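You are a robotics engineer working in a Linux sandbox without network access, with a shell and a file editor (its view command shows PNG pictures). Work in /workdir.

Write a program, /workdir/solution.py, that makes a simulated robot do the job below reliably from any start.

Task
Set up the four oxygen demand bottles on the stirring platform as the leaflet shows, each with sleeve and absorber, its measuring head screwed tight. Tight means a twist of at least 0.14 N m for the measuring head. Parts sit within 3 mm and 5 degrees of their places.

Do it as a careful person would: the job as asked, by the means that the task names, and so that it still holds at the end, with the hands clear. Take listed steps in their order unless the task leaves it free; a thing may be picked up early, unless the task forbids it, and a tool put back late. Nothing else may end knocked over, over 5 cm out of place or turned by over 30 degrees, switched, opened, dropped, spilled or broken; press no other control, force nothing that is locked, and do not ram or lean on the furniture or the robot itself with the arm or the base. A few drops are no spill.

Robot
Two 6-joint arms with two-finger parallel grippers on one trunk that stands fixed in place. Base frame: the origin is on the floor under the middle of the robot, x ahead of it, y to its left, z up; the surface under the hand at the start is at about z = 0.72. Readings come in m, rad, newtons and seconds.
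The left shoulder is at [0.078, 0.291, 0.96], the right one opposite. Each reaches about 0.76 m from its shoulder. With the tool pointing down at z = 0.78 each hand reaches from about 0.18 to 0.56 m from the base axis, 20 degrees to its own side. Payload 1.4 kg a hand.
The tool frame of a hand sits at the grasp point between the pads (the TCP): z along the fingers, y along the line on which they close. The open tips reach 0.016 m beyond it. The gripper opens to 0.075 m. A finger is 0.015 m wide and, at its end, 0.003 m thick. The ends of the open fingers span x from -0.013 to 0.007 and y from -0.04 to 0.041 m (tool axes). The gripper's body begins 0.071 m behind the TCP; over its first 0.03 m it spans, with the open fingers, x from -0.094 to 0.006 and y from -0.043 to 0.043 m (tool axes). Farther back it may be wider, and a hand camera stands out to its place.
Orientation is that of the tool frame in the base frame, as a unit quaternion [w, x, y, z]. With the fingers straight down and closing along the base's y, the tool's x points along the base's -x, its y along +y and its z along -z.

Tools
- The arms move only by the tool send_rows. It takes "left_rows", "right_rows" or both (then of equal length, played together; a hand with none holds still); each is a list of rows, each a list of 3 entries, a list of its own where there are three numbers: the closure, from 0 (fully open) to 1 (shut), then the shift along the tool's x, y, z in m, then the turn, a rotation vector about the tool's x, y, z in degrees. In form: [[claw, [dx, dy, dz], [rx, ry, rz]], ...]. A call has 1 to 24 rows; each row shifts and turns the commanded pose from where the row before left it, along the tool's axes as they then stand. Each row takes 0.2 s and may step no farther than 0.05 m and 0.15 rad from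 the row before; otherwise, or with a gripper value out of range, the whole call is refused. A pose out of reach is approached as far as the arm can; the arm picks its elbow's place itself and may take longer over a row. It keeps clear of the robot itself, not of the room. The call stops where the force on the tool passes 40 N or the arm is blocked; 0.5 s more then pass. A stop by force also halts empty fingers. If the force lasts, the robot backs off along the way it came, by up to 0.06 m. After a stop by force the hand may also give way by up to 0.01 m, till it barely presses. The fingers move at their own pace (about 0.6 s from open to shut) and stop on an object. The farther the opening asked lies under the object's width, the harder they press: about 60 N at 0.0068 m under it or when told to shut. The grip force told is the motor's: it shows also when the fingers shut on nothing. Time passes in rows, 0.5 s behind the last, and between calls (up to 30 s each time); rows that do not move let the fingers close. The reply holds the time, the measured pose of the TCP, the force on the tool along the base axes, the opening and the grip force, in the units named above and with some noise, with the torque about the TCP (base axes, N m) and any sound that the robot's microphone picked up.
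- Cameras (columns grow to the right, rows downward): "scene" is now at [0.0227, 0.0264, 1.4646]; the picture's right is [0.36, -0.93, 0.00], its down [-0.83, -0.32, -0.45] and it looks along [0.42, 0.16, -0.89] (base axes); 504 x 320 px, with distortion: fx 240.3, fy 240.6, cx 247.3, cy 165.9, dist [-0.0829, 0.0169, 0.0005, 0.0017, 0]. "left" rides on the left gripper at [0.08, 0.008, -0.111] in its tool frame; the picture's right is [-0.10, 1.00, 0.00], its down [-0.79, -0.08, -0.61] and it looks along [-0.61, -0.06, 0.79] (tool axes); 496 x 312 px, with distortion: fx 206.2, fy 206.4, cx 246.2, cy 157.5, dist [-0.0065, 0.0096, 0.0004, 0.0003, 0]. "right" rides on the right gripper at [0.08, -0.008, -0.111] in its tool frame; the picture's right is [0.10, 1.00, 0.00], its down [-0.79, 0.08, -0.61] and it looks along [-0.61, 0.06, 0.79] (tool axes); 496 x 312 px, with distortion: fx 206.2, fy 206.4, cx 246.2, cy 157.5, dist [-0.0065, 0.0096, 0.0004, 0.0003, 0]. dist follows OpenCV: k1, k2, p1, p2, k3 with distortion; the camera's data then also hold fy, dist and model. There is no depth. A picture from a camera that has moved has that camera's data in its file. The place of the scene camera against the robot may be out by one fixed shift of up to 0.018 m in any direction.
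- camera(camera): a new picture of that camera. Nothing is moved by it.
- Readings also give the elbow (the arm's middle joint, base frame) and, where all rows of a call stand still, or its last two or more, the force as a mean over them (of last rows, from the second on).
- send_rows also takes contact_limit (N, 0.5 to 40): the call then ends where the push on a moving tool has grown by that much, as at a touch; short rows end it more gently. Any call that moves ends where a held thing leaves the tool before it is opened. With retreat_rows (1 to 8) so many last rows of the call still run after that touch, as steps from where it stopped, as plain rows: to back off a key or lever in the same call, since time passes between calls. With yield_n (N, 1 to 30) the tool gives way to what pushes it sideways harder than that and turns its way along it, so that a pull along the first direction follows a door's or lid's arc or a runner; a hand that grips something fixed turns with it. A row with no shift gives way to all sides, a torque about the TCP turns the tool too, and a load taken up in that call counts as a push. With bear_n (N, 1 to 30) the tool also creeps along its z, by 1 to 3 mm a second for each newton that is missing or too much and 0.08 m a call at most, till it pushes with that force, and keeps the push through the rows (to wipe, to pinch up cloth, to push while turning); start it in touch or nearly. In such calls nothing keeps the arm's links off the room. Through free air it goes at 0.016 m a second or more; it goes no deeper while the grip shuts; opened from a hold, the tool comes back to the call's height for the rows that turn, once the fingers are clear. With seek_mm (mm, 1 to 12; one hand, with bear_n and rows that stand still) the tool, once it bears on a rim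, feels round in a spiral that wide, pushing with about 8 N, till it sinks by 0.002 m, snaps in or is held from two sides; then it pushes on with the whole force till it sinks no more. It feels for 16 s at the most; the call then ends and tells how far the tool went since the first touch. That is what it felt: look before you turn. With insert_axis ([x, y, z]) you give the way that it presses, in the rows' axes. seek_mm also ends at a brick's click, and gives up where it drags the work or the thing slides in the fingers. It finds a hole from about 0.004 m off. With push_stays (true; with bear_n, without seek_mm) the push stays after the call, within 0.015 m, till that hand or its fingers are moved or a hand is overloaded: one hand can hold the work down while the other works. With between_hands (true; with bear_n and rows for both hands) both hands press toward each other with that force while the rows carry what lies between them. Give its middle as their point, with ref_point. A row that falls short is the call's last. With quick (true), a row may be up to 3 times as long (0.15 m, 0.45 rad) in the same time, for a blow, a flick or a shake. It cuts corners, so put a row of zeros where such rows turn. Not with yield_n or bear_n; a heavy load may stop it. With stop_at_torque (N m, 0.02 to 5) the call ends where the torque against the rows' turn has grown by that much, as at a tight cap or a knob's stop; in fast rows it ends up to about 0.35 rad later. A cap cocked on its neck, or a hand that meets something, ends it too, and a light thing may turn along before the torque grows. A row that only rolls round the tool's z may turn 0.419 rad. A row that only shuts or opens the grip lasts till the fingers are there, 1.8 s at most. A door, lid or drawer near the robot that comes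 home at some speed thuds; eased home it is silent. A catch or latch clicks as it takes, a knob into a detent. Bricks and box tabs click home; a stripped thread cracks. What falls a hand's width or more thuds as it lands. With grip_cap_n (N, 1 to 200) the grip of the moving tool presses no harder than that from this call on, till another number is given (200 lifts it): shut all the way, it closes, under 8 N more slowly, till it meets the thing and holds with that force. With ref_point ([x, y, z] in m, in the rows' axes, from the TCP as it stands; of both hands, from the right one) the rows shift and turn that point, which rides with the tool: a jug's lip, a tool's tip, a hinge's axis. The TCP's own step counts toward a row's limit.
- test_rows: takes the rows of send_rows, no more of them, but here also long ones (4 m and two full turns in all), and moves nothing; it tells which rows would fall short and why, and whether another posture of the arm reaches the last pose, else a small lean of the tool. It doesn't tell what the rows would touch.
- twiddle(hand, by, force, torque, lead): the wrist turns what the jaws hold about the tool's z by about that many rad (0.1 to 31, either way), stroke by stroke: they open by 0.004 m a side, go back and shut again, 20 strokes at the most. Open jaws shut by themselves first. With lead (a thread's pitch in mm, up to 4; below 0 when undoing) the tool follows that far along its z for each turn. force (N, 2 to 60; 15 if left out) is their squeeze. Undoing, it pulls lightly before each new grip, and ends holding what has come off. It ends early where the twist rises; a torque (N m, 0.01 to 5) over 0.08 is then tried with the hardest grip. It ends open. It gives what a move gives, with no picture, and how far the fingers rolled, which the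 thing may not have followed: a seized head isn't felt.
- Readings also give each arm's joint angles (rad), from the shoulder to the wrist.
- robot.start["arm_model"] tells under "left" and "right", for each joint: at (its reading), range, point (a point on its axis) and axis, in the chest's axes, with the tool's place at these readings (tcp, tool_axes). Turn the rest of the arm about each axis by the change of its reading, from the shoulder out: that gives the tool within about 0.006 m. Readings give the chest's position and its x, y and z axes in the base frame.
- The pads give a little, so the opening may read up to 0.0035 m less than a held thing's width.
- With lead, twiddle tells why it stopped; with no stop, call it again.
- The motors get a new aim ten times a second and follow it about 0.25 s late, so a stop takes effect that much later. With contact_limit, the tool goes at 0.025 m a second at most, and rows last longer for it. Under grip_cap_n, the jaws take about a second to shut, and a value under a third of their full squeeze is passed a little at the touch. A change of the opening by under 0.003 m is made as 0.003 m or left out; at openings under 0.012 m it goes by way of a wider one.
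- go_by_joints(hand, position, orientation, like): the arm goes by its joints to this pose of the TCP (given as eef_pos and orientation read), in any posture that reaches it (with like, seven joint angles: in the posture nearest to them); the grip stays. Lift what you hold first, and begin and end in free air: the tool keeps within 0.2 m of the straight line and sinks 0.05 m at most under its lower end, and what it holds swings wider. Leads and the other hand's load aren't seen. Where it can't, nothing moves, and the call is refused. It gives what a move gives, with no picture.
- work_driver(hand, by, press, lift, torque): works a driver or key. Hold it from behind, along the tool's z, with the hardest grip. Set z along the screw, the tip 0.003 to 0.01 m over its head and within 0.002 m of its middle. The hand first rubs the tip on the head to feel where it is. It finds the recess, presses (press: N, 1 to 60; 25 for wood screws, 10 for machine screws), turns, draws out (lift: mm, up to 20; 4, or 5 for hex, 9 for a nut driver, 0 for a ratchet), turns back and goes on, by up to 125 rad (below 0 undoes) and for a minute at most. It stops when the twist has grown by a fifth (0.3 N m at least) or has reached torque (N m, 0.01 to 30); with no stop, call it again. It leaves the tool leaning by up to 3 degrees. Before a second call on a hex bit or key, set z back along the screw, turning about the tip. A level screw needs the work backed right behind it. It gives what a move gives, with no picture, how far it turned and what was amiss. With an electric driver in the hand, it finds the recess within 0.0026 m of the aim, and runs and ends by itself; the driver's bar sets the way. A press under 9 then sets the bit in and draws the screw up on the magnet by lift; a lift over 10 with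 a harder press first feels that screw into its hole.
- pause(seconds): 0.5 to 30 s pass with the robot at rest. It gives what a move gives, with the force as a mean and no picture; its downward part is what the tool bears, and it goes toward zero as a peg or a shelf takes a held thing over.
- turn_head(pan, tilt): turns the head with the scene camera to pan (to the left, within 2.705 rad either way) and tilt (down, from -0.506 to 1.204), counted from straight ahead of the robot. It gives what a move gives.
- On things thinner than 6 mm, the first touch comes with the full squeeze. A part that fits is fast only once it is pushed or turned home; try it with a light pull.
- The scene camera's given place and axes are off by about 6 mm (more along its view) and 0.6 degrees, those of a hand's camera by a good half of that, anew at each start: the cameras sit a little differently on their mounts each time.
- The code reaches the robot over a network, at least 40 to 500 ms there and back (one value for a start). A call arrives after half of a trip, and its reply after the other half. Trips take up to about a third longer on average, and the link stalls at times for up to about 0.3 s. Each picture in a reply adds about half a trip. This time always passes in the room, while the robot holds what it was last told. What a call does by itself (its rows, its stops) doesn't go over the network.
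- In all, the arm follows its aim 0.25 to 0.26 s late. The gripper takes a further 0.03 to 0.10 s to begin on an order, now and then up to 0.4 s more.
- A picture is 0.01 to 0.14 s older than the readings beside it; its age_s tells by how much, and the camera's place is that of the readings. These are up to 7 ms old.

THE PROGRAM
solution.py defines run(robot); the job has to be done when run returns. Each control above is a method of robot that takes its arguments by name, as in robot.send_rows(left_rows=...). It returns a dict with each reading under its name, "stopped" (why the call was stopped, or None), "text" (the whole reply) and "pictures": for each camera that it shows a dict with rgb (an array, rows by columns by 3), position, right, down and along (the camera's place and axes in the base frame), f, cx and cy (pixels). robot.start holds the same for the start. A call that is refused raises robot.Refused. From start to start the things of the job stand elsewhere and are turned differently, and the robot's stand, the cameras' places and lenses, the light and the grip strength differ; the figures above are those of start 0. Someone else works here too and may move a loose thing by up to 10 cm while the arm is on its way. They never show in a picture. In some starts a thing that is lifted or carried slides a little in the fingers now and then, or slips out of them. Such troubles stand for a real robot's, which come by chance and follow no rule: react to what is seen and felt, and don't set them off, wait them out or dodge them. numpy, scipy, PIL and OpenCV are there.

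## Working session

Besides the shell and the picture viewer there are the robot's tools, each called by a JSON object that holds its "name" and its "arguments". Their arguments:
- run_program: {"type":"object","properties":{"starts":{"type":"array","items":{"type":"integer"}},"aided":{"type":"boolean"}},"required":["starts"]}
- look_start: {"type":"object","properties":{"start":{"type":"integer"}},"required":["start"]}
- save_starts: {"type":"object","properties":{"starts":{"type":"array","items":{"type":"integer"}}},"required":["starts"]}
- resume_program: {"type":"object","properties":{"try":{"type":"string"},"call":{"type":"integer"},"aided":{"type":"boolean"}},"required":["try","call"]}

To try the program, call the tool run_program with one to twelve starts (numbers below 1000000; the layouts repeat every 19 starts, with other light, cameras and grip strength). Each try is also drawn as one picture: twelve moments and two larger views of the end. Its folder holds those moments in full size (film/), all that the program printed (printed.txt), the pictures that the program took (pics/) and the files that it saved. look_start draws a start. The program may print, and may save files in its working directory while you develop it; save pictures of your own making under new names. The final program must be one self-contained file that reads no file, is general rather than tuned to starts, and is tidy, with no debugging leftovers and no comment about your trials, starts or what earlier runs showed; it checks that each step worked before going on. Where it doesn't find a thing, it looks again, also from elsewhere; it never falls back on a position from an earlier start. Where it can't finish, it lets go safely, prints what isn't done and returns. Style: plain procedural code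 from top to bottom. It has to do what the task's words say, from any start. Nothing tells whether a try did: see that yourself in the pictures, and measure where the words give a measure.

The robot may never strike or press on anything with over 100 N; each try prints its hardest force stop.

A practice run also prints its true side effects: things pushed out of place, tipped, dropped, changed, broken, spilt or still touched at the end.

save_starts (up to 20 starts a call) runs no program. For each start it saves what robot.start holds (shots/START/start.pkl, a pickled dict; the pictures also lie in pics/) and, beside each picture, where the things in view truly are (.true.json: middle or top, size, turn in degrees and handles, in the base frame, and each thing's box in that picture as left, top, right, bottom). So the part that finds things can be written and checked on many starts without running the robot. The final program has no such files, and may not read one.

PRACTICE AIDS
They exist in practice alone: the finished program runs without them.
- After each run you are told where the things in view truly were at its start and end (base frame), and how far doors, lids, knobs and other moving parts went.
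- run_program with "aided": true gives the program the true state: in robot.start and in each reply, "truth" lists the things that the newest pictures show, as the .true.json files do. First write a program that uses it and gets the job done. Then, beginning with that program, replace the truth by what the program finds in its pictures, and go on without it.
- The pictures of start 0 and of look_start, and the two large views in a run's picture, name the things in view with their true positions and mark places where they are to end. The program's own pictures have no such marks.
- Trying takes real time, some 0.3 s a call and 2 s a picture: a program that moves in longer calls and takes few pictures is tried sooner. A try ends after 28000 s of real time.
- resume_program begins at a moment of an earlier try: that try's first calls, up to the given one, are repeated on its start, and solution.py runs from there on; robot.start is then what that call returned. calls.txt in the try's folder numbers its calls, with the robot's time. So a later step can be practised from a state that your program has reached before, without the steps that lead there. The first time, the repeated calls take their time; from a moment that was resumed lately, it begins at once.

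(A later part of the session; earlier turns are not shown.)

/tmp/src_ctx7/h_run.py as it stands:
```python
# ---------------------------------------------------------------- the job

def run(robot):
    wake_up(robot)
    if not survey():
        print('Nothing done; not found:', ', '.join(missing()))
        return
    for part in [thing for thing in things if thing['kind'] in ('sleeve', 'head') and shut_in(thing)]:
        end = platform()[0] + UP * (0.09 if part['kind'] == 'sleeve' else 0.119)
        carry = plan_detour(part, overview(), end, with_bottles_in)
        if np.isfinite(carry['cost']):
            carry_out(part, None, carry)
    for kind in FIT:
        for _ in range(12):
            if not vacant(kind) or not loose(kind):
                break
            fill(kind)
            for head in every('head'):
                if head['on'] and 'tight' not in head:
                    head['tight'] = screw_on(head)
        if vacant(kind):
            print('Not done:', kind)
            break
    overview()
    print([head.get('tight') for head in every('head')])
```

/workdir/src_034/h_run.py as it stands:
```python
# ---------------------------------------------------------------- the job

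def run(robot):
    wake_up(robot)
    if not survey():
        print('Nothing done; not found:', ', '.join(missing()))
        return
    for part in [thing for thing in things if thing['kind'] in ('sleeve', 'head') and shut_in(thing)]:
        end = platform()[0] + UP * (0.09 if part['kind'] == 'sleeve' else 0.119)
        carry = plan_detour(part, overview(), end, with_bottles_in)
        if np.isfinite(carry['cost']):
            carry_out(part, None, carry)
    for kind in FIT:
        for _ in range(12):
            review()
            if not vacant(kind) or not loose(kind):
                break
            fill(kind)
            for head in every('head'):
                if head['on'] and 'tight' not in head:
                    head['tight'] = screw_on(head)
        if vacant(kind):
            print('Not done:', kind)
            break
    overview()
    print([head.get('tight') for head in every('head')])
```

```bash
cd /workdir; cat src/e_plan.py
```

```text
# ---------------------------------------------------------------- planning

TILTS = np.radians(np.arange(-40, 91, 5))
SLANTS = np.radians(np.arange(-176, 181, 4))
TURNS = np.radians(np.arange(-104, 105, 8))
DETOUR = 4.0


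def by_the_tips(slant):
    """Whether a slant is among those that reach farthest along the bench."""
    return np.abs(slant - np.radians(66)) < 0.05


def grip_pose(kind, place, axis, azimuth, slant):
    """The hand's pose for gripping a part, with the fingers at a slant to its axis.

    Small parts go between the tips, and so does a head at the slants that reach farthest.
    """
    azimuth, slant = np.broadcast_arrays(aligned(axis, azimuth), slant)
    axes = tool(azimuth, slant - pitch(axis, azimuth))
    cos, sin, degrees = np.cos(slant), np.sin(slant), np.degrees(slant)
    x, z, height = 0 * cos, 0 * cos, 0 * cos + 0.077
    if kind == 'head':
        z = 0.019 * by_the_tips(slant)
        height = np.interp(np.abs(degrees), [100, 120], [0.038, 0.026]) + z / 2
    elif kind != 'bottle':
        x = 0.0067 * sin - 0.002 * cos
        z = 0.012 - 0.006 * ramp(np.abs(degrees), 60, 72) * (kind == 'sleeve')
        tips = 0.016 * cos + np.maximum(0.0067 * sin, -0.004 * sin)
        height = (0.028 if kind == 'sleeve' else 0.038) + tips - x * sin - z * cos
    return place + height[..., None] * axis - x[..., None] * axes[..., 0] - z[..., None] * axes[..., 2], axes


def strain(hand, points, axes, opening, boxes, rise):
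    """A cost for working at each pose; infinite where the hand doesn't fit in or doesn't reach."""
    margin = np.minimum(*[joint_margin(hand, points + UP * z, axes) for z in (0, rise)])
    cost, within = np.full(margin.shape, np.inf), (margin > 0.005) & (axes[..., 2, 2] < 0.02)
    centres, radii = arm_balls(hand, points[within], axes[within], opening)
    above = centres[..., 2] - radii - TABLE
    above[:, :2 * len(FINGER_BALLS)] += 0.003
    gap = np.minimum(box_gap(centres, radii, boxes), above.min(-1))
    over_racks = above[:, 2 * len(FINGER_BALLS):].min(-1)
    cost[within] = np.where(gap > 0.003, 4 * np.exp(-gap / 0.008) + ramp(over_racks, 0.035, 0.01)
                            + 2 * np.exp(-margin[within] / 0.08), np.inf)
    return cost


def grip_costs(kind, place, axis, boxes):
    """The cost of gripping a part by hand, slant and turn; what has failed there costs more."""
    costs = []
    for hand in SIDE:
        azimuths = aligned(axis, bearing(shoulder(hand), place) + TURNS)
        tilts = (SLANTS[:, None] - pitch(axis, azimuths) + np.pi) % (2 * np.pi) - np.pi
        easy = np.abs(tilts - 0.4) < 1.2
        points, axes = grip_pose(kind, place, axis, azimuths, SLANTS[:, None])
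        cost = np.where(easy, 0.4 * TURNS ** 2 + 0.4 * (tilts - 0.45) ** 2, np.inf)
        cost[easy] += strain(hand, points[easy], axes[easy], gap_of(GRIP[kind]['claw']), boxes,
                             max(GRIP[kind]['hover'], 0.05))
        cost += by_the_tips(SLANTS[:, None]) * (kind == 'head')
        for spot, same_hand, slant, azimuth in job['failed'][kind]:
            unlike = ((SLANTS[:, None] - slant) / 0.2) ** 2 + ((azimuths - aligned(axis, azimuth)) / 0.3) ** 2
            cost += (distance(spot, place) < 0.02) * (0.5 + (hand == same_hand) * np.exp(-unlike))
        costs.append(cost)
    return np.array(costs)


def best_carry(start, start_costs, end, end_costs):
    """The cheapest hand, slant and azimuths for carrying a part between two places."""
    total = start_costs.min(-1) + end_costs.min(-1)
    best = np.unravel_index(total.argmin(), total.shape)
    hand = list(SIDE)[best[0]]
    return {'cost': total.min(), 'hand': hand, 'slant': SLANTS[best[1]], 'end': end,
            'take': bearing(shoulder(hand), start) + TURNS[start_costs[best].argmin()],
            'give': bearing(shoulder(hand), end) + TURNS[end_costs[best].argmin()]}


def part_on(support, kind):
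    return next((thing for thing in every(kind) if thing['on'] is support), None)


def vacant(kind):
    """What still waits for a part of this kind, from the side farthest from where those stand."""
    supports = [thing for thing in every(FIT[kind]['on'])
                if (thing['on'] or kind == 'bottle') and not part_on(thing, kind)]
    return sorted(supports, key=lambda thing: foot(thing)[1], reverse=kind in ('absorber', 'head'))


def next_carry(kind):
    """The part to take next, so that the others can follow, its support and how to carry it."""
    parts, supports, filled, carries = loose(kind), vacant(kind), [], []
    for part, support in itertools.product(parts, supports):
        if distance(foot(part), foot(support)) < 0.03:
            parts, supports = [part], [support]
    for support in supports[:len(parts)]:
        end = foot(support) + UP * FIT[kind]['let go']
        gone = [foot(part) for part in parts if filled]
        there = grip_costs(kind, end, UP, obstacles(gone + [end]) + filled)
        carries.append([])
        for part in parts:
            here = grip_costs(kind, *foot_and_axis(part), obstacles(gone + [foot(part)]) + filled)
            carry = best_carry(foot(part), here, end, there)
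            carry['least'] = min(carry['cost'], here.min() + there.min() + DETOUR,
                                 100 if filled else 1000)
            carry['direct'] = carry['cost'] < here.min() + there.min() + DETOUR
            carries[-1].append(carry)
        filled = filled + posts(kind, end)
    order = min(itertools.permutations(range(len(parts)), len(carries)),
                key=lambda order: sum(row[i]['least'] for row, i in zip(carries, order)))
    return parts[order[0]], supports[0], carries[0][order[0]]


def bare_spots(view, part, axis):
    """Spots among the parts' first places that are seen to have room for a part with this axis."""
    x, y = np.meshgrid(np.arange(0.22, 0.75, 0.035), np.arange(-0.3, 0.6, 0.035))
    spots = np.stack([x.ravel(), y.ravel(), np.full(x.size, TABLE)], 1)
    bench = cv2.convexHull(np.float32(job['homes'][:, :2]))
    spots = spots[[cv2.pointPolygonTest(bench, tuple(spot[:2]), True) > -0.03 for spot in spots]]
    along = np.outer([-1, 1], axis * [1, 1, 0]) * max(HEIGHT[part['kind']] / 2 - 0.025, 0)
    spots = spots[box_gap(spots[:, None] + along, 0.05, obstacles([foot(part)])) > 0]
    patch = np.vstack([end + heading(np.arange(16) * np.pi / 8) * radius
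                       for end in along for radius in (0.01, 0.02, 0.03, 0.04)])
    light = np.log(cv2.GaussianBlur(view['rgb'].mean(2), (0, 0), 1) + 4)
    rough = np.abs(light - cv2.GaussianBlur(light, (0, 0), 2.5))
    rough *= cv2.erode(unexplained(view, [part]), np.ones((11, 11)))
    roughness = sample(rough, pixels(view, spots[:, None] + patch)).max(1)
    plain = roughness < max(np.percentile(roughness, 25) * 1.5, 0.02)
    return spots[plain & ~hidden_by_robot(view, spots[:, None] + patch).any(1)]


def plan_detour(part, view, end, later):
    """How to carry a part to a bare spot, from which it can go on to its end among later boxes.

    A fallen part is laid down there at the heading that suits; this may take more than one detour.
    """
    kind, (start, axis) = part['kind'], foot_and_axis(part)
    boxes, later_boxes = obstacles([start]), later([start])
    here = grip_costs(kind, start, axis, boxes)
    there = grip_costs(kind, end, UP, later([start, end]))
    best = {'cost': np.inf}
    for frame in [np.eye(3)] if upright(axis) else fallen_frames(kind, 30):
        stops = resting_feet(kind, bare_spots(view, part, frame[:, 2]), frame[:, 2])
        stops = stops[np.argsort(distance(stops, start) + 1.5 * distance(stops, end))]
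        for stop in stops[distance(stops, start) > 0.03][:70 if upright(axis) else 25]:
            carry = best_carry(start, here, stop, grip_costs(kind, stop, frame[:, 2], boxes))
            if carry['cost'] < best['cost']:
                onward = grip_costs(kind, stop, frame[:, 2], later_boxes)
                carry['cost'] += min(best_carry(stop, onward, end, there)['cost'],
                                     onward.min() + there.min() + 3 * DETOUR)
                best = min(best, dict(carry, frame=frame), key=lambda option: option['cost'])
    return best


def with_bottles_in(clear_at):
    """The obstacles as they will be once the bottles stand in the rings."""
    boxes = obstacles(list(clear_at) + [foot(bottle) for bottle in loose('bottle')])
    for ring in every('ring'):
        if all(distance(foot(ring), place) > 0.02 for place in clear_at):
            boxes = boxes + posts('bottle', foot(ring))
    return boxes


def shut_in(part):
    """Whether the bottles, once in the rings, will be badly in the way of taking this part."""
    now, later = [grip_costs(part['kind'], *foot_and_axis(part), boxes([foot(part)])).min()
                  for boxes in (obstacles, with_bottles_in)]
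    return later > now + 2.5


def viewpoint(hand, spot, beside=None, steepness=0.15):
    """A free pose from which the hand's camera sees a spot, well aside of another eye if given."""
    grid = np.meshgrid(np.arange(0.2, 0.62, 0.04), bearing(shoulder(hand), spot) + TURNS * 0.7,
                       np.arange(0.88, 1.05, 0.04), 0, np.arange(0.0, 1.1, 0.2))
    polar = np.stack([values.ravel() for values in grid], 1)
    polar[:, 3] = (bearing(from_polar(hand, polar)[0], spot) - polar[:, 1] + np.pi) % (2 * np.pi) - np.pi
    points, axes = from_polar(hand, polar)
    place, turn = arms[hand]['mount']
    rays = points + axes @ place - spot
    right, down, along = -np.einsum('ni,nij->jn', rays, axes @ turn)
    merit = 1 / (np.linalg.norm(rays, axis=1) + 0.1) * (1 - 0.1 * polar[:, 3] ** 2)
    if beside is not None:
        merit *= np.linalg.norm(np.cross(unit(rays), unit(beside - spot)), axis=1) ** 2
    merit *= ((np.abs(right) < 0.2 * along) & (np.abs(down) < 0.45 * along) & (along > 0.19)
              & (unit(rays)[:, 2] > steepness) & (joint_margin(hand, points, axes) > 0.05))
    best = np.argsort(-merit)[:min(np.count_nonzero(merit), 600)]
    centres, radii = arm_balls(hand, points[best], axes[best], FULL_OPENING)
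    other = arm_balls(OTHER[hand], *hand_frame(OTHER[hand])[:2], arms[OTHER[hand]]['opening'])
    free = ((box_gap(centres, radii, obstacles()) > 0.035) & (ball_gap(centres, radii, *other) > 0.05)
            & ((centres[..., 2] - radii).min(-1) > TABLE + 0.13))
    sight = spot + unit(rays[best])[:, None] * np.arange(0.035, 0.3, 0.015)[:, None]
    width = np.zeros(sight.shape[1])
    room = np.minimum(box_gap(sight, width, obstacles([spot])), ball_gap(sight, width, *other))
    merit = merit[best] * free * (0.1 + ramp(room, -0.005, 0.015))
    return (points[best[merit.argmax()]], axes[best[merit.argmax()]]) if merit.any() else None


def turning_pose(head, azimuth, tilt, height, short):
    """The hand's pose for gripping a head on its bottle at some height, short of the head's axis."""
    axes = tool(azimuth, tilt)
    return foot(head) + UP * height - axes[..., 2] * short, axes


def turning_costs(hand, head, height, short):
    """The cost of gripping a head on its bottle, by tilt and turn, and the poses for it."""
    poses = turning_pose(head, bearing(shoulder(hand), foot(head)) + TURNS, TILTS[:, None], height, short)
    return strain(hand, *poses, gap_of(0.15), obstacles([foot(head)]), 0.035), poses


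def plan_strokes(head):
    """The hand, grip and azimuths that give the longest easy stroke for running a head down."""
    best = (-np.inf, None)
    for hand in SIDE:
        costs = turning_costs(hand, head, 0.038, 0.0)[0] + 0.2 * TURNS ** 2 + 0.3 * np.abs(TILTS[:, None])
        for steps in range(2, 16):
            worst = np.lib.stride_tricks.sliding_window_view(costs, steps + 1, 1).max(-1)
            tilt, last = np.unravel_index(worst.argmin(), worst.shape)
            azimuths = bearing(shoulder(hand), foot(head)) + TURNS[[last + steps, last]]
            option = (1.2 * np.log(steps) - worst.min(), (hand, (TILTS[tilt], 0.038, 0.0), *azimuths))
            best = max(best, option, key=lambda option: option[0])
    return best[1]


def holding_pose(bottle, azimuth, tilt):
    axes = tool(azimuth, tilt)
    return foot(bottle) + UP * 0.077 - axes[..., 2] * 0.008, axes


def plan_tightening(head):
    """Poses for one hand to hold the bottle while the other turns the head in short strokes."""
    best = (np.inf, None)
    for hand, (short, steps, drawback) in itertools.product(SIDE, [(0.005, 3, 0), (0.011, 3, 1), (0.012, 2, 3)]):
        holder, place = OTHER[hand], foot(head)
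        grid = np.meshgrid(bearing(shoulder(holder), place) + TURNS, np.radians([66, 70, 74, 78, 82]))
        azimuths, tilts = [values.ravel() for values in grid]
        points, axes = holding_pose(head['on'], azimuths, tilts)
        holds = strain(holder, points, axes, gap_of(0.1), obstacles([place]), 0.1) + drawback
        costs, poses = turning_costs(hand, head, 0.048, short)
        within = np.isfinite(costs)
        balls = arm_balls(hand, *[part[within] for part in poses], gap_of(0.2))
        for i in np.argsort(holds):
            if holds[i] >= best[0]:
                break
            gap = ball_gap(*balls, *arm_balls(holder, points[i], axes[i], 2 * RADIUS['bottle']))
            total = costs + holds[i]
            total[within] += np.where(gap > 0.004, 4 * np.exp(-gap / 0.012), np.inf)
            worst = np.lib.stride_tricks.sliding_window_view(total, steps + 1, 1).max(-1)
            tilt, last = np.unravel_index(worst.argmin(), worst.shape)
            turns = bearing(shoulder(hand), place) + TURNS[[last + steps, last]]
            option = (worst.min(), (hand, (TILTS[tilt], 0.048, short), *turns, (azimuths[i], tilts[i])))
            best = min(best, option, key=lambda option: option[0])
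    return best[1]
```

```bash
cd /workdir; cat src/f_survey.py src/h_run.py
```

```text
# ---------------------------------------------------------------- looking around

# Reach, swing, height, turn and tilt, as for the left hand.
SEARCH_POSES = [
    ('left', [(0.26, 0.6, 1.02, 0, 0.25), (0.26, -0.3, 1.0, 0, 0.25), (0.4, -0.7, 0.97, 0.7, 0.3),
              (0.36, 0.1, 0.97, -0.6, 0.6)]),
    ('right', [(0.26, 0, 1.02, 0, 0.25), (0.3, -0.7, 1.0, 0, 0.25), (0.42, -0.9, 0.97, 0.7, 0.3),
               (0.36, -0.2, 0.97, -0.6, 0.6)]),
    ('left', [(0.22, 1.1, 0.98, 0, 0.0), (0.34, 0.6, 0.98, 0.3, 0.2), (0.22, 0.2, 0.98, 0, 0.0),
              (0.22, -0.5, 0.98, -0.5, 0.0)]),
    ('right', [(0.22, 0.3, 0.98, 0, 0.0), (0.34, -0.3, 0.98, 0.5, 0.2), (0.24, -0.7, 0.98, -0.3, 0.0)])]


def wake_up(robot):
    """Clear the scene camera's view and find where the hands' cameras sit."""
    job.clear()
    job.update(robot=robot, random=np.random.default_rng(0), leaflet=[], failed={kind: [] for kind in KINDS})
    things.clear()
    begin_belief()
    take_readings(robot.start)
    first = {}
    for hand, arm in arms.items():
        picture = robot.start['pictures'][hand]
        point, axes, _ = forward(hand, arm['q'])
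        arm['mount'] = (picture['position'] - point) @ axes, axes.T @ picture_axes(picture)
        first[hand] = new_view(hand, picture)
        arm['aim'] = arm['q'].copy()
    for hand in SIDE:
        go_home(hand)
        park(hand)
        locate_mount(hand, [first[hand], photograph(hand)])
    take_readings(robot.turn_head(pan=0.2, tilt=1.03))


def sweep_bench(hand, poses):
    """Take pictures with a hand's camera from these polar poses, given as for the left hand."""
    park(OTHER[hand])
    views = []
    for pose in poses:
        travel(hand, *from_polar(hand, np.multiply(pose, [1, SIDE[hand], 1, SIDE[hand], 1])))
        views.append(keep(look(hand)))
    park(hand)
    return [view for view in views if view['trusted']]


def missing():
    return [kind for kind in KINDS if len(every(kind)) < 4]


def overview():
    """A scene picture with both hands out of it."""
    for hand in SIDE:
        park(hand)
    job['overview'] = look('scene')
    return job['overview']


def close_up(hand, spot, steep=False):
    """A list of the picture, if any, that a hand can take of a spot from near by."""
    park(OTHER[hand])
    pose = steep and viewpoint(hand, spot, steepness=0.7) or viewpoint(hand, spot)
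    return [look(hand)] if pose and travel(hand, *pose) else []


def doubtful():
    """What has been missed in several pictures; once mapped, the rings are taken to stay."""
    return [thing for thing in things if thing['missed'] >= 3 and not thing['on']
            and (thing['kind'] != 'ring' or 'homes' not in job)]


def find_again(views, kind):
    """Seek the lost parts of a kind, which may have fallen; close-ups settle how they lie."""
    cues = [(kind, 0.8 * HEIGHT[kind]), ('collar' if kind == 'head' else kind, RADIUS[kind])]
    spots = likely_spots(views, kind, cues)
    spots, merit = spots[~unchanged(spots) & (box_gap(spots[:, None], 0.0, BODY) > 0)], None
    for _ in range(8):
        if merit is None:
            spots = spots[untaken(kind, spots)]
            if len(every(kind)) == 4 or not len(spots):
                return
            merit = likeness(views, kind, spots, [np.eye(3)] + fallen_frames(kind, 20)).max(0)
            spots, merit = spots[merit > 0.1], merit[merit > 0.1]
        if merit.max(initial=0) < 0.2:
            return
        spot = spots[merit.argmax()]
        near = distance(spots, spot) < 2.2 * RADIUS[kind]
        score, place, frame = best_fit(views, kind, spots[near])
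        if score > 0.5:
            middle = place + frame[:, 2] * HEIGHT[kind] / 2
            for hand in SIDE:
                views += [keep(view) for view in close_up(hand, middle, True) if view['trusted']]
            score, place, frame = best_fit(views, kind, spots[near])
        if score > (0.8 if kind == 'absorber' else 0.68):
            add_thing(kind, place, frame)
            merit = None
        else:
            merit[near] = 0


def search(views):
    """Find what is missing from the map, from more and more sides; False if something stays so."""
    for count, (hand, poses) in enumerate(SEARCH_POSES):
        views += sweep_bench(hand, poses)
        if not count:
            continue
        for thing in doubtful():
            forget(thing)
        for kind in missing():
            if 'homes' in job:
                find_again(views, kind)
            else:
                detect(views, kind, 0.25)
        if not missing():
            return True
    return False


def survey():
    """Map the bench: first from the head, then with each hand, which also gauges the arms."""
    view = overview()
    detect([view], 'ring', 0.3)
    if len(every('ring')) == 4:
        job['leaflet'] = find_leaflet(view)
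    for kind in ('head', 'sleeve', 'bottle'):
        detect([view], kind, 0.35)
    found = search([digest(view)])
    if found:
        job['leaflet'] = job['leaflet'] or find_leaflet(view)
        job['first picture'] = view['rgb']
        job['homes'] = np.array([foot(thing) for thing in things])
    return found


# ---------------------------------------------------------------- the job

def clear_the_way():
    """Move aside the parts that the bottles would shut in."""
    for part in [part for part in every('sleeve') + every('head') if shut_in(part)]:
        end = platform()[0] + UP * FIT[part['kind']]['rest']
        carry = plan_detour(part, overview(), end, with_bottles_in)
        if np.isfinite(carry['cost']):
            carry_out(part, None, carry)


def follow_leaflet():
    """Do the leaflet's steps in their order, and stop at one that can't be finished."""
    for kind in FIT:
        for _ in range(16):
            review()
            if not vacant(kind) or not loose(kind):
                break
            fill(kind)
            for head in every('head'):
                if head['on'] and 'tight' not in head:
                    head['tight'] = screw_on(head)
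        if vacant(kind):
            return


def shortfalls():
    """What isn't done, by what was felt at each step and by a last look at the platform."""
    view = overview()
    notes = [f'{4 - len(every(kind))} of the {kind}s not found' for kind in missing()]
    for kind in FIT:
        count = sum(not thing['on'] for thing in every(kind)) + 4 - len(every(kind))
        notes += [f'{count} of the {kind}s not in place'] * (count > 0)
    for head in [head for head in every('head') if head['on']]:
        if not head.get('tight'):
            notes.append(f'the head at {foot(head)[:2].round(2)} is not known to be tight')
        if not shows(view, head) and not inspect(head):
            notes.append(f'the head at {foot(head)[:2].round(2)} is no longer seen on its bottle')
    return notes


def run(robot):
    wake_up(robot)
    if survey():
        clear_the_way()
        follow_leaflet()
    notes = shortfalls()
    for hand in SIDE:
        park(hand)
    print('Not done: ' + '; '.join(notes) if notes else 'Done: four bottles set up, with their heads tight.')
```

```bash
cd /workdir; cat src/g_handle.py
```

```text
# ---------------------------------------------------------------- taking and placing

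def attach(thing, hand):
    """From now on count a gripped thing from the hand; the pads have centred it between them."""
    (point, axes, hand_slopes), (place, own_axes, slopes) = hand_frame(hand), thing_frame(thing)
    out = unit(np.cross(axes[:, 1], own_axes[:, 2]))
    frame = np.column_stack([out, axes[:, 1], np.cross(out, axes[:, 1])])
    slopes = frame.T @ (slopes - carried(hand_slopes, place - point))[:3] * [[1], [0], [1]]
    restate(thing['at'], np.r_[(place - point) @ frame * [1, 0, 1], 0, 0],
            [0.0007, 0.0003, 0.0005, 0.008, 0.015], np.eye(5, 3) @ slopes)
    arms[hand]['load'] = GRIP[thing['kind']]['weight']
    thing.update(frame=axes.T @ frame, hand=hand, on=None)


def detach(thing, support, frame=np.eye(3)):
    """A thing that is let go should rest on its support or, without one, on the bench below it."""
    kind, (place, _, slopes) = thing['kind'], thing_frame(support or thing)
    place[2] = place[2] + FIT[kind]['rest'] if support else resting_feet(kind, place, frame[:, 2])[2]
    rest_at(thing, place, frame, [FIT[kind]['aside']] * 2 + [0.004 if support else 0.0005, 0.02],
            slopes[:3] * [[1], [1], [0]])


def stand(thing, support):
    """Note that a thing is known to rest upright on this support."""
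    place, _, slopes = thing_frame(support)
    restate(thing['at'][2:], [place[2] + FIT[thing['kind']]['rest'], 0, 0], [0.0004, 0.006, 0.006],
            slopes[2:5] * [[1], [0], [0]])
    thing['on'] = support


def holding(hand, kind):
    return GRIP[kind]['least'] < arms[hand]['opening'] < 2 * RADIUS[kind] + 0.006


def close_in(hand, kind, marks, pose, hover):
    """Bring the open fingers down to a pose, looking as they go; False if the marks given don't show."""
    if not travel(hand, pose()[0] + UP * hover, pose()[1]):
        return False
    if not shown(marks, [hand]) and marks and not shown(marks, [hand]):
        marks[0]['missed'] += 3
        return False
    settle(hand, pose()[0] + UP * hover, pose()[1], aside=0.002, above=0.004)
    line(hand, *pose())
    leeway = GRIP[kind]['leeway']
    if settle(hand, *pose(), aside=0.0012, above=leeway + 0.001):
        look(hand)
        if settle(hand, *pose(), (0, 0, 0.008), 0.0008, leeway):
            return True
    lift(hand, hover)
    return False


def take(part, hand, azimuth, slant):
    """Grip a part and lift it clear; False, with the hand empty and clear, if that didn't work."""
    kind, grip = part['kind'], GRIP[part['kind']]
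    park(OTHER[hand])
    set_claw(hand, grip['claw'], grip_cap_n=grip['squeeze'])
    if not close_in(hand, kind, [part], lambda: grip_pose(kind, *foot_and_axis(part), azimuth, slant),
                    grip['hover']):
        return False
    set_claw(hand, 1.0)
    attach(part, hand)
    if holding(hand, kind):
        lift(hand, 0.045, 0.008)
    return holding(hand, kind)


def held_at(hand, place, azimuth, axis=UP):
    """The hand's pose that gives the held part this place and axis, and the lever to its foot."""
    (point, axes, _), (spot, own_axis) = hand_frame(hand), foot_and_axis(held(hand))
    lever, own_axis, azimuth = (spot - point) @ axes, own_axis @ axes, aligned(axis, azimuth)
    axes = tool(azimuth, np.arctan2(-own_axis[0], -own_axis[2]) - pitch(axis, azimuth))
    return place - axes @ lever, axes, lever


def watch(hand, spot):
    """Bring the other hand's camera to see a spot from the side; return the cameras that see it."""
    other = OTHER[hand]
    pose = viewpoint(other, spot, camera_frame({'camera': hand})[0])
    if not pose:
        return [hand, 'scene']
    set_claw(other, 0.0)
    travel(other, *pose)
    return [hand, other]


def line_up(hand, place, way, cameras, support, aside):
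    """Trim till the cameras show the held part at its place; False if they don't show the two."""
    part = held(hand)
    if np.linalg.norm(place() - foot(part)) > 0.015:
        line(hand, *held_at(hand, place(), *way)[:2], 0.006)
    for _ in range(5):
        settle(hand, *held_at(hand, place(), *way), aside=0.7 * aside, above=0.0015)
        unsettle(part, 0.15)
        views = [look(camera) for camera in cameras]
        if not all(any(shows(view, thing) for view in views) for thing in (part, support) if thing):
            return False
        error = place() - foot(part)
        if np.hypot(*error[:2]) < aside and abs(error[2]) < 0.0025:
            break
    return np.hypot(*error[:2]) < 2.5 * aside and abs(error[2]) < 0.004


def lower(hand, place, way, slack):
    """Lower the held part's foot to a place; False if it is held up by more than the slack."""
    part = held(hand)
    line(hand, *held_at(hand, place, *way)[:2], 0.004)
    for _ in range(2):
        if foot(part)[2] - place[2] > slack:
            work_down(hand, 0.006)
    return foot(part)[2] - place[2] < slack


def insert(hand, support, way, cameras):
    """Lower the held part into or onto its support, trying again where it lands on the rim."""
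    part = held(hand)
    fit = FIT[part['kind']]

    def at(height):
        return lambda: foot(support) + UP * height

    def deepest():
        point, axes, _ = hand_frame(hand)
        tips = point[2] + (FINGER[4:7] @ axes[2]).min()
        return max(fit['let go'], fit['rim'] + 0.0025 + foot(part)[2] - tips)

    for _ in range(4):
        if not holding(hand, part['kind']):
            return False
        unsettle(part, 0.7)
        if (line_up(hand, at(fit['clear'] + 0.012), way, cameras, support, 0.002)
                and line_up(hand, at(fit['rim'] + 0.004), way, cameras, support, fit['aside'])
                and lower(hand, at(fit['rim'] - 0.009)(), way, 0.005)):
            lower(hand, at(deepest())(), way, 0.004)
            if foot(part)[2] < at(max(deepest(), fit['rest']) + 0.005)()[2]:
                return True
        lift(hand, at(fit['clear'] + 0.012)()[2] - foot(part)[2], 0.006)
        unsettle(part, 1.5)
        unsettle(support, 0.7)
    return False


def let_go(hand, support, frame=np.eye(3)):
    """Take the weight off the hand, open it and lift it clear of the part."""
    part = held(hand)
    arms[hand]['load'] = 0.0
    lift(hand, 0.0)
    detach(part, support, frame)
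    set_claw(hand, GRIP[part['kind']]['claw'])
    lift(hand, GRIP[part['kind']]['hover'], 0.008)


def inspect(thing):
    """Look at a thing with one hand's camera after the other; whether one of them shows it."""
    hands = sorted(SIDE, key=lambda hand: distance(shoulder(hand), foot(thing)))
    return any(shows(view, thing) for hand in hands for view in close_up(hand, middle_of(thing), thing['kind'] == 'absorber'))


def plugged(view, sleeve):
    """Whether a view shows a sleeve in whose mouth something covers the red of the bore."""
    mouth = pixels(view, foot(sleeve)[None] + UP * HEIGHT['sleeve'])
    return (shows(view, sleeve) and view['fits'][id(sleeve)]['share'] > 0.4
            and sample(view['free'], mouth)[0] > 0.99 and sample(view['maps']['sleeve'], mouth)[0] < 0.1)


def seated(part, support, cameras):
    """Whether some camera shows a part upright in the middle of its support, at the right height."""
    for hand in (None, *SIDE):
        detach(part, support)
        views = close_up(hand, middle_of(part)) if hand else [look(camera) for camera in cameras]
        place, axis = foot_and_axis(part)
        right = (distance(place, foot(support)) < 0.0045 and axis[2] > np.cos(0.08)
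                 and abs(place[2] - foot(support)[2] - FIT[part['kind']]['rest']) < 0.0035)
        if any(right and shows(view, part) or part['kind'] == 'absorber' and plugged(view, support)
               for view in views):
            if not right:
                detach(part, support)
            stand(part, support)
            return True
    part['missed'] += 3
    return False


def put_on(hand, support, azimuth):
    """Carry the held part to its support, put it in or on, and see that it sits right."""
    part = held(hand)
    fit = FIT[part['kind']]
    travel(hand, *held_at(hand, foot(support) + UP * (fit['clear'] + 0.02), azimuth)[:2])
    if not holding(hand, part['kind']):
        return False
    cameras = watch(hand, foot(support) + UP * (fit['rim'] + 0.005))
    if not insert(hand, support, (azimuth, UP), cameras) and holding(hand, part['kind']):
        return False
    let_go(hand, support)
    return seated(part, support, cameras)


def put_down(hand, place, azimuth, frame):
    """Stand or lay the held part at a free place, with the axes of this frame."""
    part, way = held(hand), (azimuth, frame[:, 2])
    park(OTHER[hand])
    travel(hand, *held_at(hand, place + UP * 0.05, *way)[:2])
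    cameras = watch(hand, place + frame[:, 2] * HEIGHT[part['kind']] / 2 + UP * 0.015)
    if not holding(hand, part['kind']):
        return False
    unsettle(part, 0.7)
    above = 0.027 if part['kind'] == 'absorber' else 0.012
    line_up(hand, lambda: place + UP * above, way, cameras, None, 0.001)
    lower(hand, place - UP * 0.002, way, 0.004)
    let_go(hand, None, frame)
    return shown([part], cameras)


def carry_out(part, support, carry):
    """Take a part and put it on a support or, without one, on the bench."""
    hand, kind, home, frame = carry['hand'], part['kind'], foot(part), part['frame']
    if not take(part, hand, carry['take'], carry['slant']):
        job['failed'][kind].append((home, hand, carry['slant'], carry['take']))
    elif (put_on(hand, support, carry['give']) if support
          else put_down(hand, carry['end'], carry['give'], carry['frame'])):
        return True
    else:
        job['failed'][kind].append((carry['end'], hand, carry['slant'], carry['give']))
    if part['hand'] and holding(hand, kind):
        put_down(hand, home, carry['take'], frame)
    recover(part, hand)
    return False


def recover(part, hand):
    """After a failed step, get the hand empty and clear."""
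    if part['hand']:
        arms[hand]['load'] = 0.0
        forget(part)
        set_claw(hand, GRIP[part['kind']]['claw'])
        lift(hand, GRIP[part['kind']]['hover'])


def review():
    """Strike off what is no longer at its place and look for it; False if something stays lost."""
    for thing in doubtful():
        if not inspect(thing):
            forget(thing)
    return not missing() or search([overview()])


def fill(kind):
    """Bring a part of this kind to the next support that waits for one."""
    part, support, carry = next_carry(kind)
    if not carry['direct']:
        carry = plan_detour(part, overview(), carry['end'], obstacles)
    return np.isfinite(carry['cost']) and carry_out(part, support if carry.get('direct') else None, carry)


# ---------------------------------------------------------------- screwing

def turn(hand, head, grip, start, end, press=0.0, lead=0.0):
    """Swing the hand about the head's axis from one azimuth to another."""
    azimuths = np.linspace(start, end, int(abs(end - start) / 0.07) + 3)[1:]
    points, axes = turning_pose(head, azimuths, *grip)
    return follow(hand, joints_for(hand, points + np.outer(azimuths - start, UP * lead), axes), press)


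def shaken(head):
    """Note that a head and its bottle may have shifted together, and that the head may have sunk."""
    bottle = head['on']
    loosen(bottle['at'], [0.001, 0.001, 0, 0.005, 0.005])
    place, axes, slopes = thing_frame(bottle)
    lever = axes[:, 2] * (foot(head)[2] - place[2])
    restate(head['at'], np.r_[place + lever, belief['mean'][bottle['at'][3:]]],
            [0.0004, 0.0004, 0.0008, 0.005, 0.005], carried(slopes, lever)[:5])


def regrip(hand, head, grip, start, end):
    """Open, swing back, look at the head and grip it anew."""
    set_claw(hand, 0.15)
    turn(hand, head, grip, end, start)
    settle(hand, *turning_pose(head, start, *grip), aside=0.0012)
    shaken(head)
    look(hand)
    settle(hand, *turning_pose(head, start, *grip), aside=0.001)


def slack_of(head):
    """How far a head stands above the end of its thread."""
    return foot(head)[2] - foot(head['on'])[2] - SCREWED_HEIGHT


def run_down(head, total, press):
    """Turn a head with one hand, pressing on it so that its bottle stands fast in the ring."""
    plan = plan_strokes(head)
    if not plan:
        return False
    hand, grip, start, end = plan
    park(OTHER[hand])
    set_claw(hand, 0.1, grip_cap_n=60)
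    if not close_in(hand, 'head', [head], lambda: turning_pose(head, start, *grip), 0.05):
        return False
    for strokes_left in reversed(range(int(np.ceil(total / (start - end))))):
        set_claw(hand, 1.0)
        give = forward(hand, arms[hand]['q'])[2][2] ** 2 @ (1 / STIFFNESS)
        force = min(press, 0.075 / give)
        lift(hand, 0.0, press=force)
        lead = THREAD_LEAD * (slack_of(head) > 0)
        turn(hand, head, grip, start, end, force, lead)
        belief['mean'][head['at'][2]] -= lead * (start - end)
        line(hand, *turning_pose(head, end, *grip))
        if strokes_left:
            regrip(hand, head, grip, start, end)
    set_claw(hand, 0.1)
    lift(hand, 0.05, 0.008)
    shaken(head)
    look(hand)
    return force


def tighten(head, plan):
    """Hold the bottle with one hand and turn the head with the other till both feel it stop."""
    hand, grip, start, end, hold = plan
    holder, bottle, tight = OTHER[hand], head['on'], False
    park(hand)
    set_claw(holder, 0.08, grip_cap_n=60)
    if not close_in(holder, 'bottle', [bottle, head], lambda: holding_pose(bottle, *hold), 0.11):
        return False
    set_claw(holder, 1.0)
    set_claw(hand, 0.15, grip_cap_n=60)
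    if holding(holder, 'bottle') and close_in(hand, 'head', [], lambda: turning_pose(head, start, *grip), 0.035):
        for _ in range(36):
            set_claw(hand, 1.0)
            azimuth = start
            while azimuth > end + 0.01 and not tight and holding(hand, 'head'):
                turn(hand, head, grip, azimuth, azimuth - 0.06)
                azimuth -= 0.06
                tight = arms[hand]['twist'] - arms[holder]['twist'] > 1.3
            turn(hand, head, grip, azimuth, azimuth + 0.05)
            if tight or not holding(hand, 'head'):
                break
            regrip(hand, head, grip, start, azimuth + 0.05)
        set_claw(hand, 0.15)
        lift(hand, 0.035, 0.008)
    park(hand)
    set_claw(holder, 0.08)
    lift(holder, 0.11, 0.01)
    return tight


def screw_on(head):
    """Run a head down its thread and make it tight; True once that has been felt and seen."""
    total = THREAD_TURN + 0.8
    for _ in range(3):
        if run_down(head, total, 7.0):
            plan = plan_tightening(head)
            tight = tighten(head, plan) if plan else run_down(head, 2.5, 26.0) > 18
            shaken(head)
            loosen(head['at'][2], 0.003)
            if inspect(head) and tight and slack_of(head) < 0.0025:
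                return True
        total = max(slack_of(head), 0) / THREAD_LEAD + 0.8
    return False
```

```bash
cd /workdir; cat mk.sh dev.py e18.py e23.py e24.py res.py t46.py; ls
```

```text
cd /workdir; cat src/*.py dev.py e18.py $1 > solution.py


# ================================================================ practice wrapper
import pickle, time, traceback, os
np.set_printoptions(precision=4, suppress=True, linewidth=200)
DEV = {'log': [], 'truth': None}


class Tap:
    def __init__(self, robot):
        self.robot, self.start, self.Refused = robot, robot.start, robot.Refused

    def __getattr__(self, name):
        def call(**kw):
            r = getattr(self.robot, name)(**kw)
            if r.get('truth') is not None:
                DEV['truth'] = r['truth']
            slim = dict(r, pictures={c: {k: v for k, v in p.items() if k != 'rgb'} for c, p in (r.get('pictures') or {}).items()})
            DEV['log'].append((name, {k: v for k, v in kw.items() if 'rows' not in k}, slim))
            if r.get('stopped') or 'short by' in r['text'] or 'sound' in r['text'] or 'heard' in r['text']:
                say('>>', [l[:200] for l in r['text'].split('\n') if not any(l.startswith(k) for k in ['time_s', 'left_', 'right_', 'chest', 'head pan', 'taken', 'stops so']) and 'allow a turn' not in l])
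            return r
        return call


def say(*a):
    if 'out' not in DEV:
        DEV['out'] = open('dev.txt', 'w')
    print('#%d' % len(DEV['log']), *a, file=DEV['out'], flush=True)


def state():
    return {'belief': belief, 'arms': arms, 'things': things, 'job': {k: v for k, v in job.items() if k not in ('robot', 'overview')},
            'overview': {k: v for k, v in job.get('overview', {}).items() if k not in ('maps', 'rgb', 'free', 'fits', 'bodies')}}


def spy(name, after):
    inner = globals()[name]

    def outer(*a, **k):
        r = inner(*a, **k)
        after(r, *a, **k)
        return r
    globals()[name] = outer


def tag(t):
    if 'tag' not in t:
        DEV['n'] = DEV.get('n', -1) + 1
        t['tag'] = t['kind'][0] + str(DEV['n'])
    return t['tag']


def told(v, _):
    say('look', v['camera'], 'ok' if v['trusted'] else 'UNTRUSTED', ' '.join((tag(t) if f['seen'] else tag(t).upper()) + '!' * int(f['surprise'] > 16) + '*' * bool(t['hand']) for t in things if (f := v['fits'].get(id(t)))))
    DEV.setdefault('fits', {})[len(DEV['log'])] = {tag(t): {k: (np.float32(x) if k == 'uv' else x) for k, x in f.items() if k not in ('points', 'normals', 'stripe')} for t in things if (f := v['fits'].get(id(t)))}


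spy('digest', told)
spy('confirmed', lambda r, views, t, *a: r and say('new', tag(t), foot(t)))
spy('best_fit', lambda r, views, kind, spots: say('fit', kind, round(r[0], 2), (r[1] + r[2][:, 2] * HEIGHT[kind] / 2).round(3), r[2][:, 2].round(2)))
spy('go_home', lambda r, hand: len(DEV['log']) > 6 and say('HOME', hand))
spy('park', lambda r, hand: DEV.setdefault('leads', []).append((len(DEV['log']), hand, spare_lead(hand))))
real_run = globals().get('run')


def run(robot):
    t0 = time.process_time()
    try:
        dev_main(Tap(robot))
    except Exception:
        print(traceback.format_exc()[-350:])
    finally:
        pickle.dump({'log': DEV['log'], 'fits': DEV.get('fits'), 'marks': DEV.get('marks'), 'leads': DEV.get('leads'), 'start': robot.start, 'state': state()}, open('data.pkl', 'wb'))
        print('calls', len(DEV['log']), 'cpu', round(time.process_time() - t0))


def dev_main(robot):
    real_run(robot)


def true_of(t):
    c = [x for x in DEV['truth'] or [] if t['kind'] in x['name'].replace('oxygen demand ', '')]
    if not c:
        return None
    p = foot(t) + foot_and_axis(t)[1] * HEIGHT[t['kind']] / 2
    x = min(c, key=lambda x: np.linalg.norm(x['centre'] - p))
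    return x if np.linalg.norm(x['centre'] - p) < 0.05 else None


def mm(v):
    return (np.array(v) * 1e3).round(1).tolist()


def lined(r, hand, place, azimuth, cameras, support, aside):
    t = held(hand)
    a, b = true_of(t), support and (true_of(support) if support['kind'] != 'ring' else None)
    x = belief['mean'][t['at']]
    say('line_up', r, tag(t), 'err', mm(foot(t) - place()), 'in hand', mm(x[:3]), np.degrees(x[3:]).round(1), 'open', arms[hand]['opening'],
        *(['TRUE', mm(np.array(a['centre'][:2]) - b['centre'][:2]) if b else '', 'dz', mm(a['foot_top_z'][0] - foot(t)[2]), 'tilt', a['tilt']] if a else []))


def sat(r, t, s, cameras):
    height = FIT[t['kind']]['rest']
    a = true_of(t)
    say('seated', r, tag(t), mm(foot(t) - foot(s) - UP * height), np.degrees(belief['mean'][t['at'][3:]]).round(1), *(['TRUE', a['foot_top_z'][0], a['tilt']] if a else []))


def swung(r, hand, head, *a):
    h, b = true_of(head), true_of(head['on'])
    say('regrip', r, 'slack', mm(slack_of(head)), *(['TRUE', h['foot_top_z'][0], 'yaw', (h['yaw'] - b['yaw']) % 360, b['yaw'], 'tilt', h['tilt'], b['tilt']] if h and b else []))


def before(name, note):
    inner = globals()[name]

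    def outer(*a, **k):
        note(*a, **k)
        return inner(*a, **k)
    globals()[name] = outer


def mark():
    DEV.setdefault('marks', {})[len(DEV['log'])] = pickle.dumps(state())


spy('line_up', lined)
spy('seated', sat)
spy('regrip', swung)
spy('lower', lambda r, hand, place, az, slack: say('lower', r, mm(foot(held(hand)) - place)))
spy('take', lambda r, part, hand, *a: say('take', r, tag(part), 'open', arms[hand]['opening'], arms[hand]['squeeze']))
spy('close_in', lambda r, hand, kind, t, pose, hover: say('close_in', r, hand, t and tag(t[0]), mm(hand_frame(hand)[0] - pose()[0])))
spy('travel', lambda r, hand, p, a: r or say('TRAVEL FAILED', hand, p, hand_frame(hand)[0]))
spy('plan_strokes', lambda r, head: say('strokes', r and (r[0], np.degrees([r[1][0], *r[2:4]]).round())))
spy('plan_tightening', lambda r, head: say('tightening', r and (r[0], r[1][2], np.degrees([r[1][0], *r[2:4], *r[4]]).round())))
spy('turn', lambda r, hand, head, grip, start, end, *a: end < start and say('turn', hand[0], round(np.degrees(end)), round(np.degrees(azimuth_and_tilt(hand_frame(hand)[1])[0]), 1), 'T', arms[hand]['twist'], arms[OTHER[hand]]['twist'], 'Fz', DEV['log'][-1][2][hand + '_ft_force'][2]))
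spy('screw_on', lambda r, head: say('SCREWED', r, tag(head), mm(slack_of(head))))
before('carry_out', lambda part, support, c: say('CARRY', tag(part), foot(part), support and tag(support), c['hand'], np.degrees([c['slant'], c['take'], c['give']]).round(), round(c['cost'], 1)))
before('recover', lambda part, hand: (say('RECOVER', tag(part)), print('recover', tag(part), len(DEV['log']), end='; ')))
before('fill', lambda kind: mark())
before('screw_on', lambda head: mark())
before('let_go', lambda hand, support, *a: say('let_go', arms[hand]['opening'], arms[hand]['squeeze']))


def too_many(part, hand):
    DEV['recoveries'] = DEV.get('recoveries', 0) + 1
    if DEV['recoveries'] > DEV.get('most', 5):
        raise SystemError('gave up')


before('recover', too_many)

spy('inspect', lambda r, t: say('inspect', r, tag(t)))
before('search', lambda views: len(DEV['log']) > 10 and print('search', missing(), len(DEV['log']), end='; '))


def restore(robot, run, call):
    S = pickle.loads(pickle.load(open('/workdir/runs/%s/data.pkl' % run, 'rb'))['marks'][call])
    belief.update(S['belief']); arms.update(S['arms']); things[:] = S['things']; job.update(S['job'], robot=robot)
    job['overview'] = S['overview']
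    DEV['n'] = max(int(t['tag'][1:]) for t in things)
    take_readings(robot.start)



def dev_main(robot):
    restore(robot, '037_start2021', 341)
    DEV['most'] = 6
    follow_leaflet()
    print(shortfalls())


def topple(part, frames, onward=None, rise=0.0):
    kind = part['kind']; start, axis = foot_and_axis(part)
    boxes = obstacles([start])
    here = grip_costs(kind, start, axis, boxes)
    view, options = overview(), []
    for frame in frames:
        spots = bare_spots(view, part, frame[:, 2])
        spots = spots[np.argsort(distance(spots, DEV['goal']))[:25]]
        for stop in resting_feet(kind, spots, frame[:, 2]) + UP * rise:
            there = grip_costs(kind, stop, frame[:, 2], boxes)
            c = dict(best_carry(start, here, stop, there), frame=frame)
            if onward is not None and np.isfinite(c['cost']):
                end = resting_feet(kind, stop + frame[:, 2] * HEIGHT[kind] / 2, onward[:, 2])
                c['cost'] += best_carry(stop, there, end, grip_costs(kind, end, onward[:, 2], boxes))['cost']
            c['cost'] += 15 * distance(stop, DEV['goal'])
            options.append(c)
    best = min(options, key=lambda c: c['cost'], default={'cost': np.inf})
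    ok = np.isfinite(best['cost']) and carry_out(part, None, best)
    say('TOPPLED', ok, kind, best.get('frame', np.eye(3))[:, 2].round(2), best['cost'])
    return ok


plain_fill = fill


def fill(kind):
    if kind == 'head' and not DEV.get('toppled'):
        DEV['toppled'] = True
        frames = fallen_frames('head', 30)
        for part in sorted(loose('head'), key=lambda t: distance(foot(t), np.array([0.4, -0.15, 0])))[:2]:
            DEV['goal'] = foot(part)
            for _ in range(2):
                if any(t is part for t in things) and upright(part['frame'][:, 2]):
                    topple(part, frames[:-1], frames[-1])
            for _ in range(2):
                if any(t is part for t in things) and abs(part['frame'][2, 2]) < 0.5:
                    topple(part, frames[-1:])
        for t in [t for t in things if not upright(t['frame'][:, 2])]:
            forget(t)
        mark()
        print('marked', len(DEV['log']), end='; ')
        return
    return plain_fill(kind)


DEV['most'] = 7


def restore(robot, run, call):
    S = pickle.loads(pickle.load(open('/workdir/runs/%s/data.pkl' % run, 'rb'))['marks'][call])
    belief.update(S['belief']); arms.update(S['arms']); things[:] = S['things']; job.update(S['job'], robot=robot)
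    job['overview'] = S['overview']
    DEV['n'] = max(int(t['tag'][1:]) for t in things)
    take_readings(robot.start)
from fl import *
g,S=load('fall/037_start2021_284_head_1.pkl');globals().update({k:v for k,v in g.items() if not k.startswith('__')})
job['failed']={k:[] for k in PROFILE}
down=fallen_frames('head',30)[-1]
for x,y in [(.25,-.1),(.35,-.25),(.45,-.04),(.5,-.2),(.62,-.18),(.68,0),(.6,-.35)]:
    sp=np.array([x,y,.72]);st=resting_feet('head',sp,down[:,2]);here=grip_costs('head',st,down[:,2],BODY)
    print((x,y),'down slants',[np.degrees(SLANTS[np.isfinite(h.min(-1))]).round().astype(int).tolist() for h in here])
    row=[]
    for fr in fallen_frames('head',30)[:-1]:
        p=resting_feet('head',np.array([.4,-.15,.72]),fr[:,2]);c=grip_costs('head',p,fr[:,2],BODY);b=best_carry(st,here,p,c);row.append('%.1f%s%d'%(b['cost'],b['hand'][0],np.degrees(b['slant'])) if np.isfinite(b['cost']) else '-')
    print('   ',row)
ba.pkl
calls.py
crop.py
crop2.py
dev.py
dev.txt
dist.py
e1.py
e10.py
e11.py
e12.py
e13.py
e14.py
e15.py
e16.py
e17.py
e18.py
e19.py
e2.py
e20.py
e21.py
e22.py
e23.py
e24.py
e3.py
e4.py
e5.py
e6.py
e7.py
e8.py
e9.py
ed.py
extra.json
fall
fallen_028_start2005_296.pkl
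fallen_030_start2008_1060.pkl
fallen_030_start2016_1240.pkl
fallen_034_start2008_112.pkl
fallen_034_start2016_670.pkl
fallen_034_start2019_510.pkl
finger.pkl
fl.py
geo.py
kin.py
lay.py
lg.sh
lib0.py
lib1.py
lib2.py
mk.sh
off.py
p1.py
p2.py
p3.py
p4.py
p5.py
pics
reg.pkl
replay.py
res.py
runs
shots
show.py
sim.py
solution.py
src
src_034
st.py
start0
t1.py
t10.py
t11.py
t12.py
t13.py
t14.py
t15.py
t16.py
t17.py
t18.py
t19.py
t2.py
t20.py
t21.py
t22.py
t23.py
t24.py
t25.py
t26.py
t27.py
t28.py
t29.py
t3.py
t30.py
t31.py
t32.py
t33.py
t34.py
t35.py
t36.py
t37.py
t38.py
t39.py
t4.py
t40.py
t41.py
t42.py
t43.log
t43.py
t44.py
t45.py
t46.py
t5.py
t6.py
t7.py
t8.py
t9.py
tape.py
tr.py
truth3.py
v
vis0.py
```

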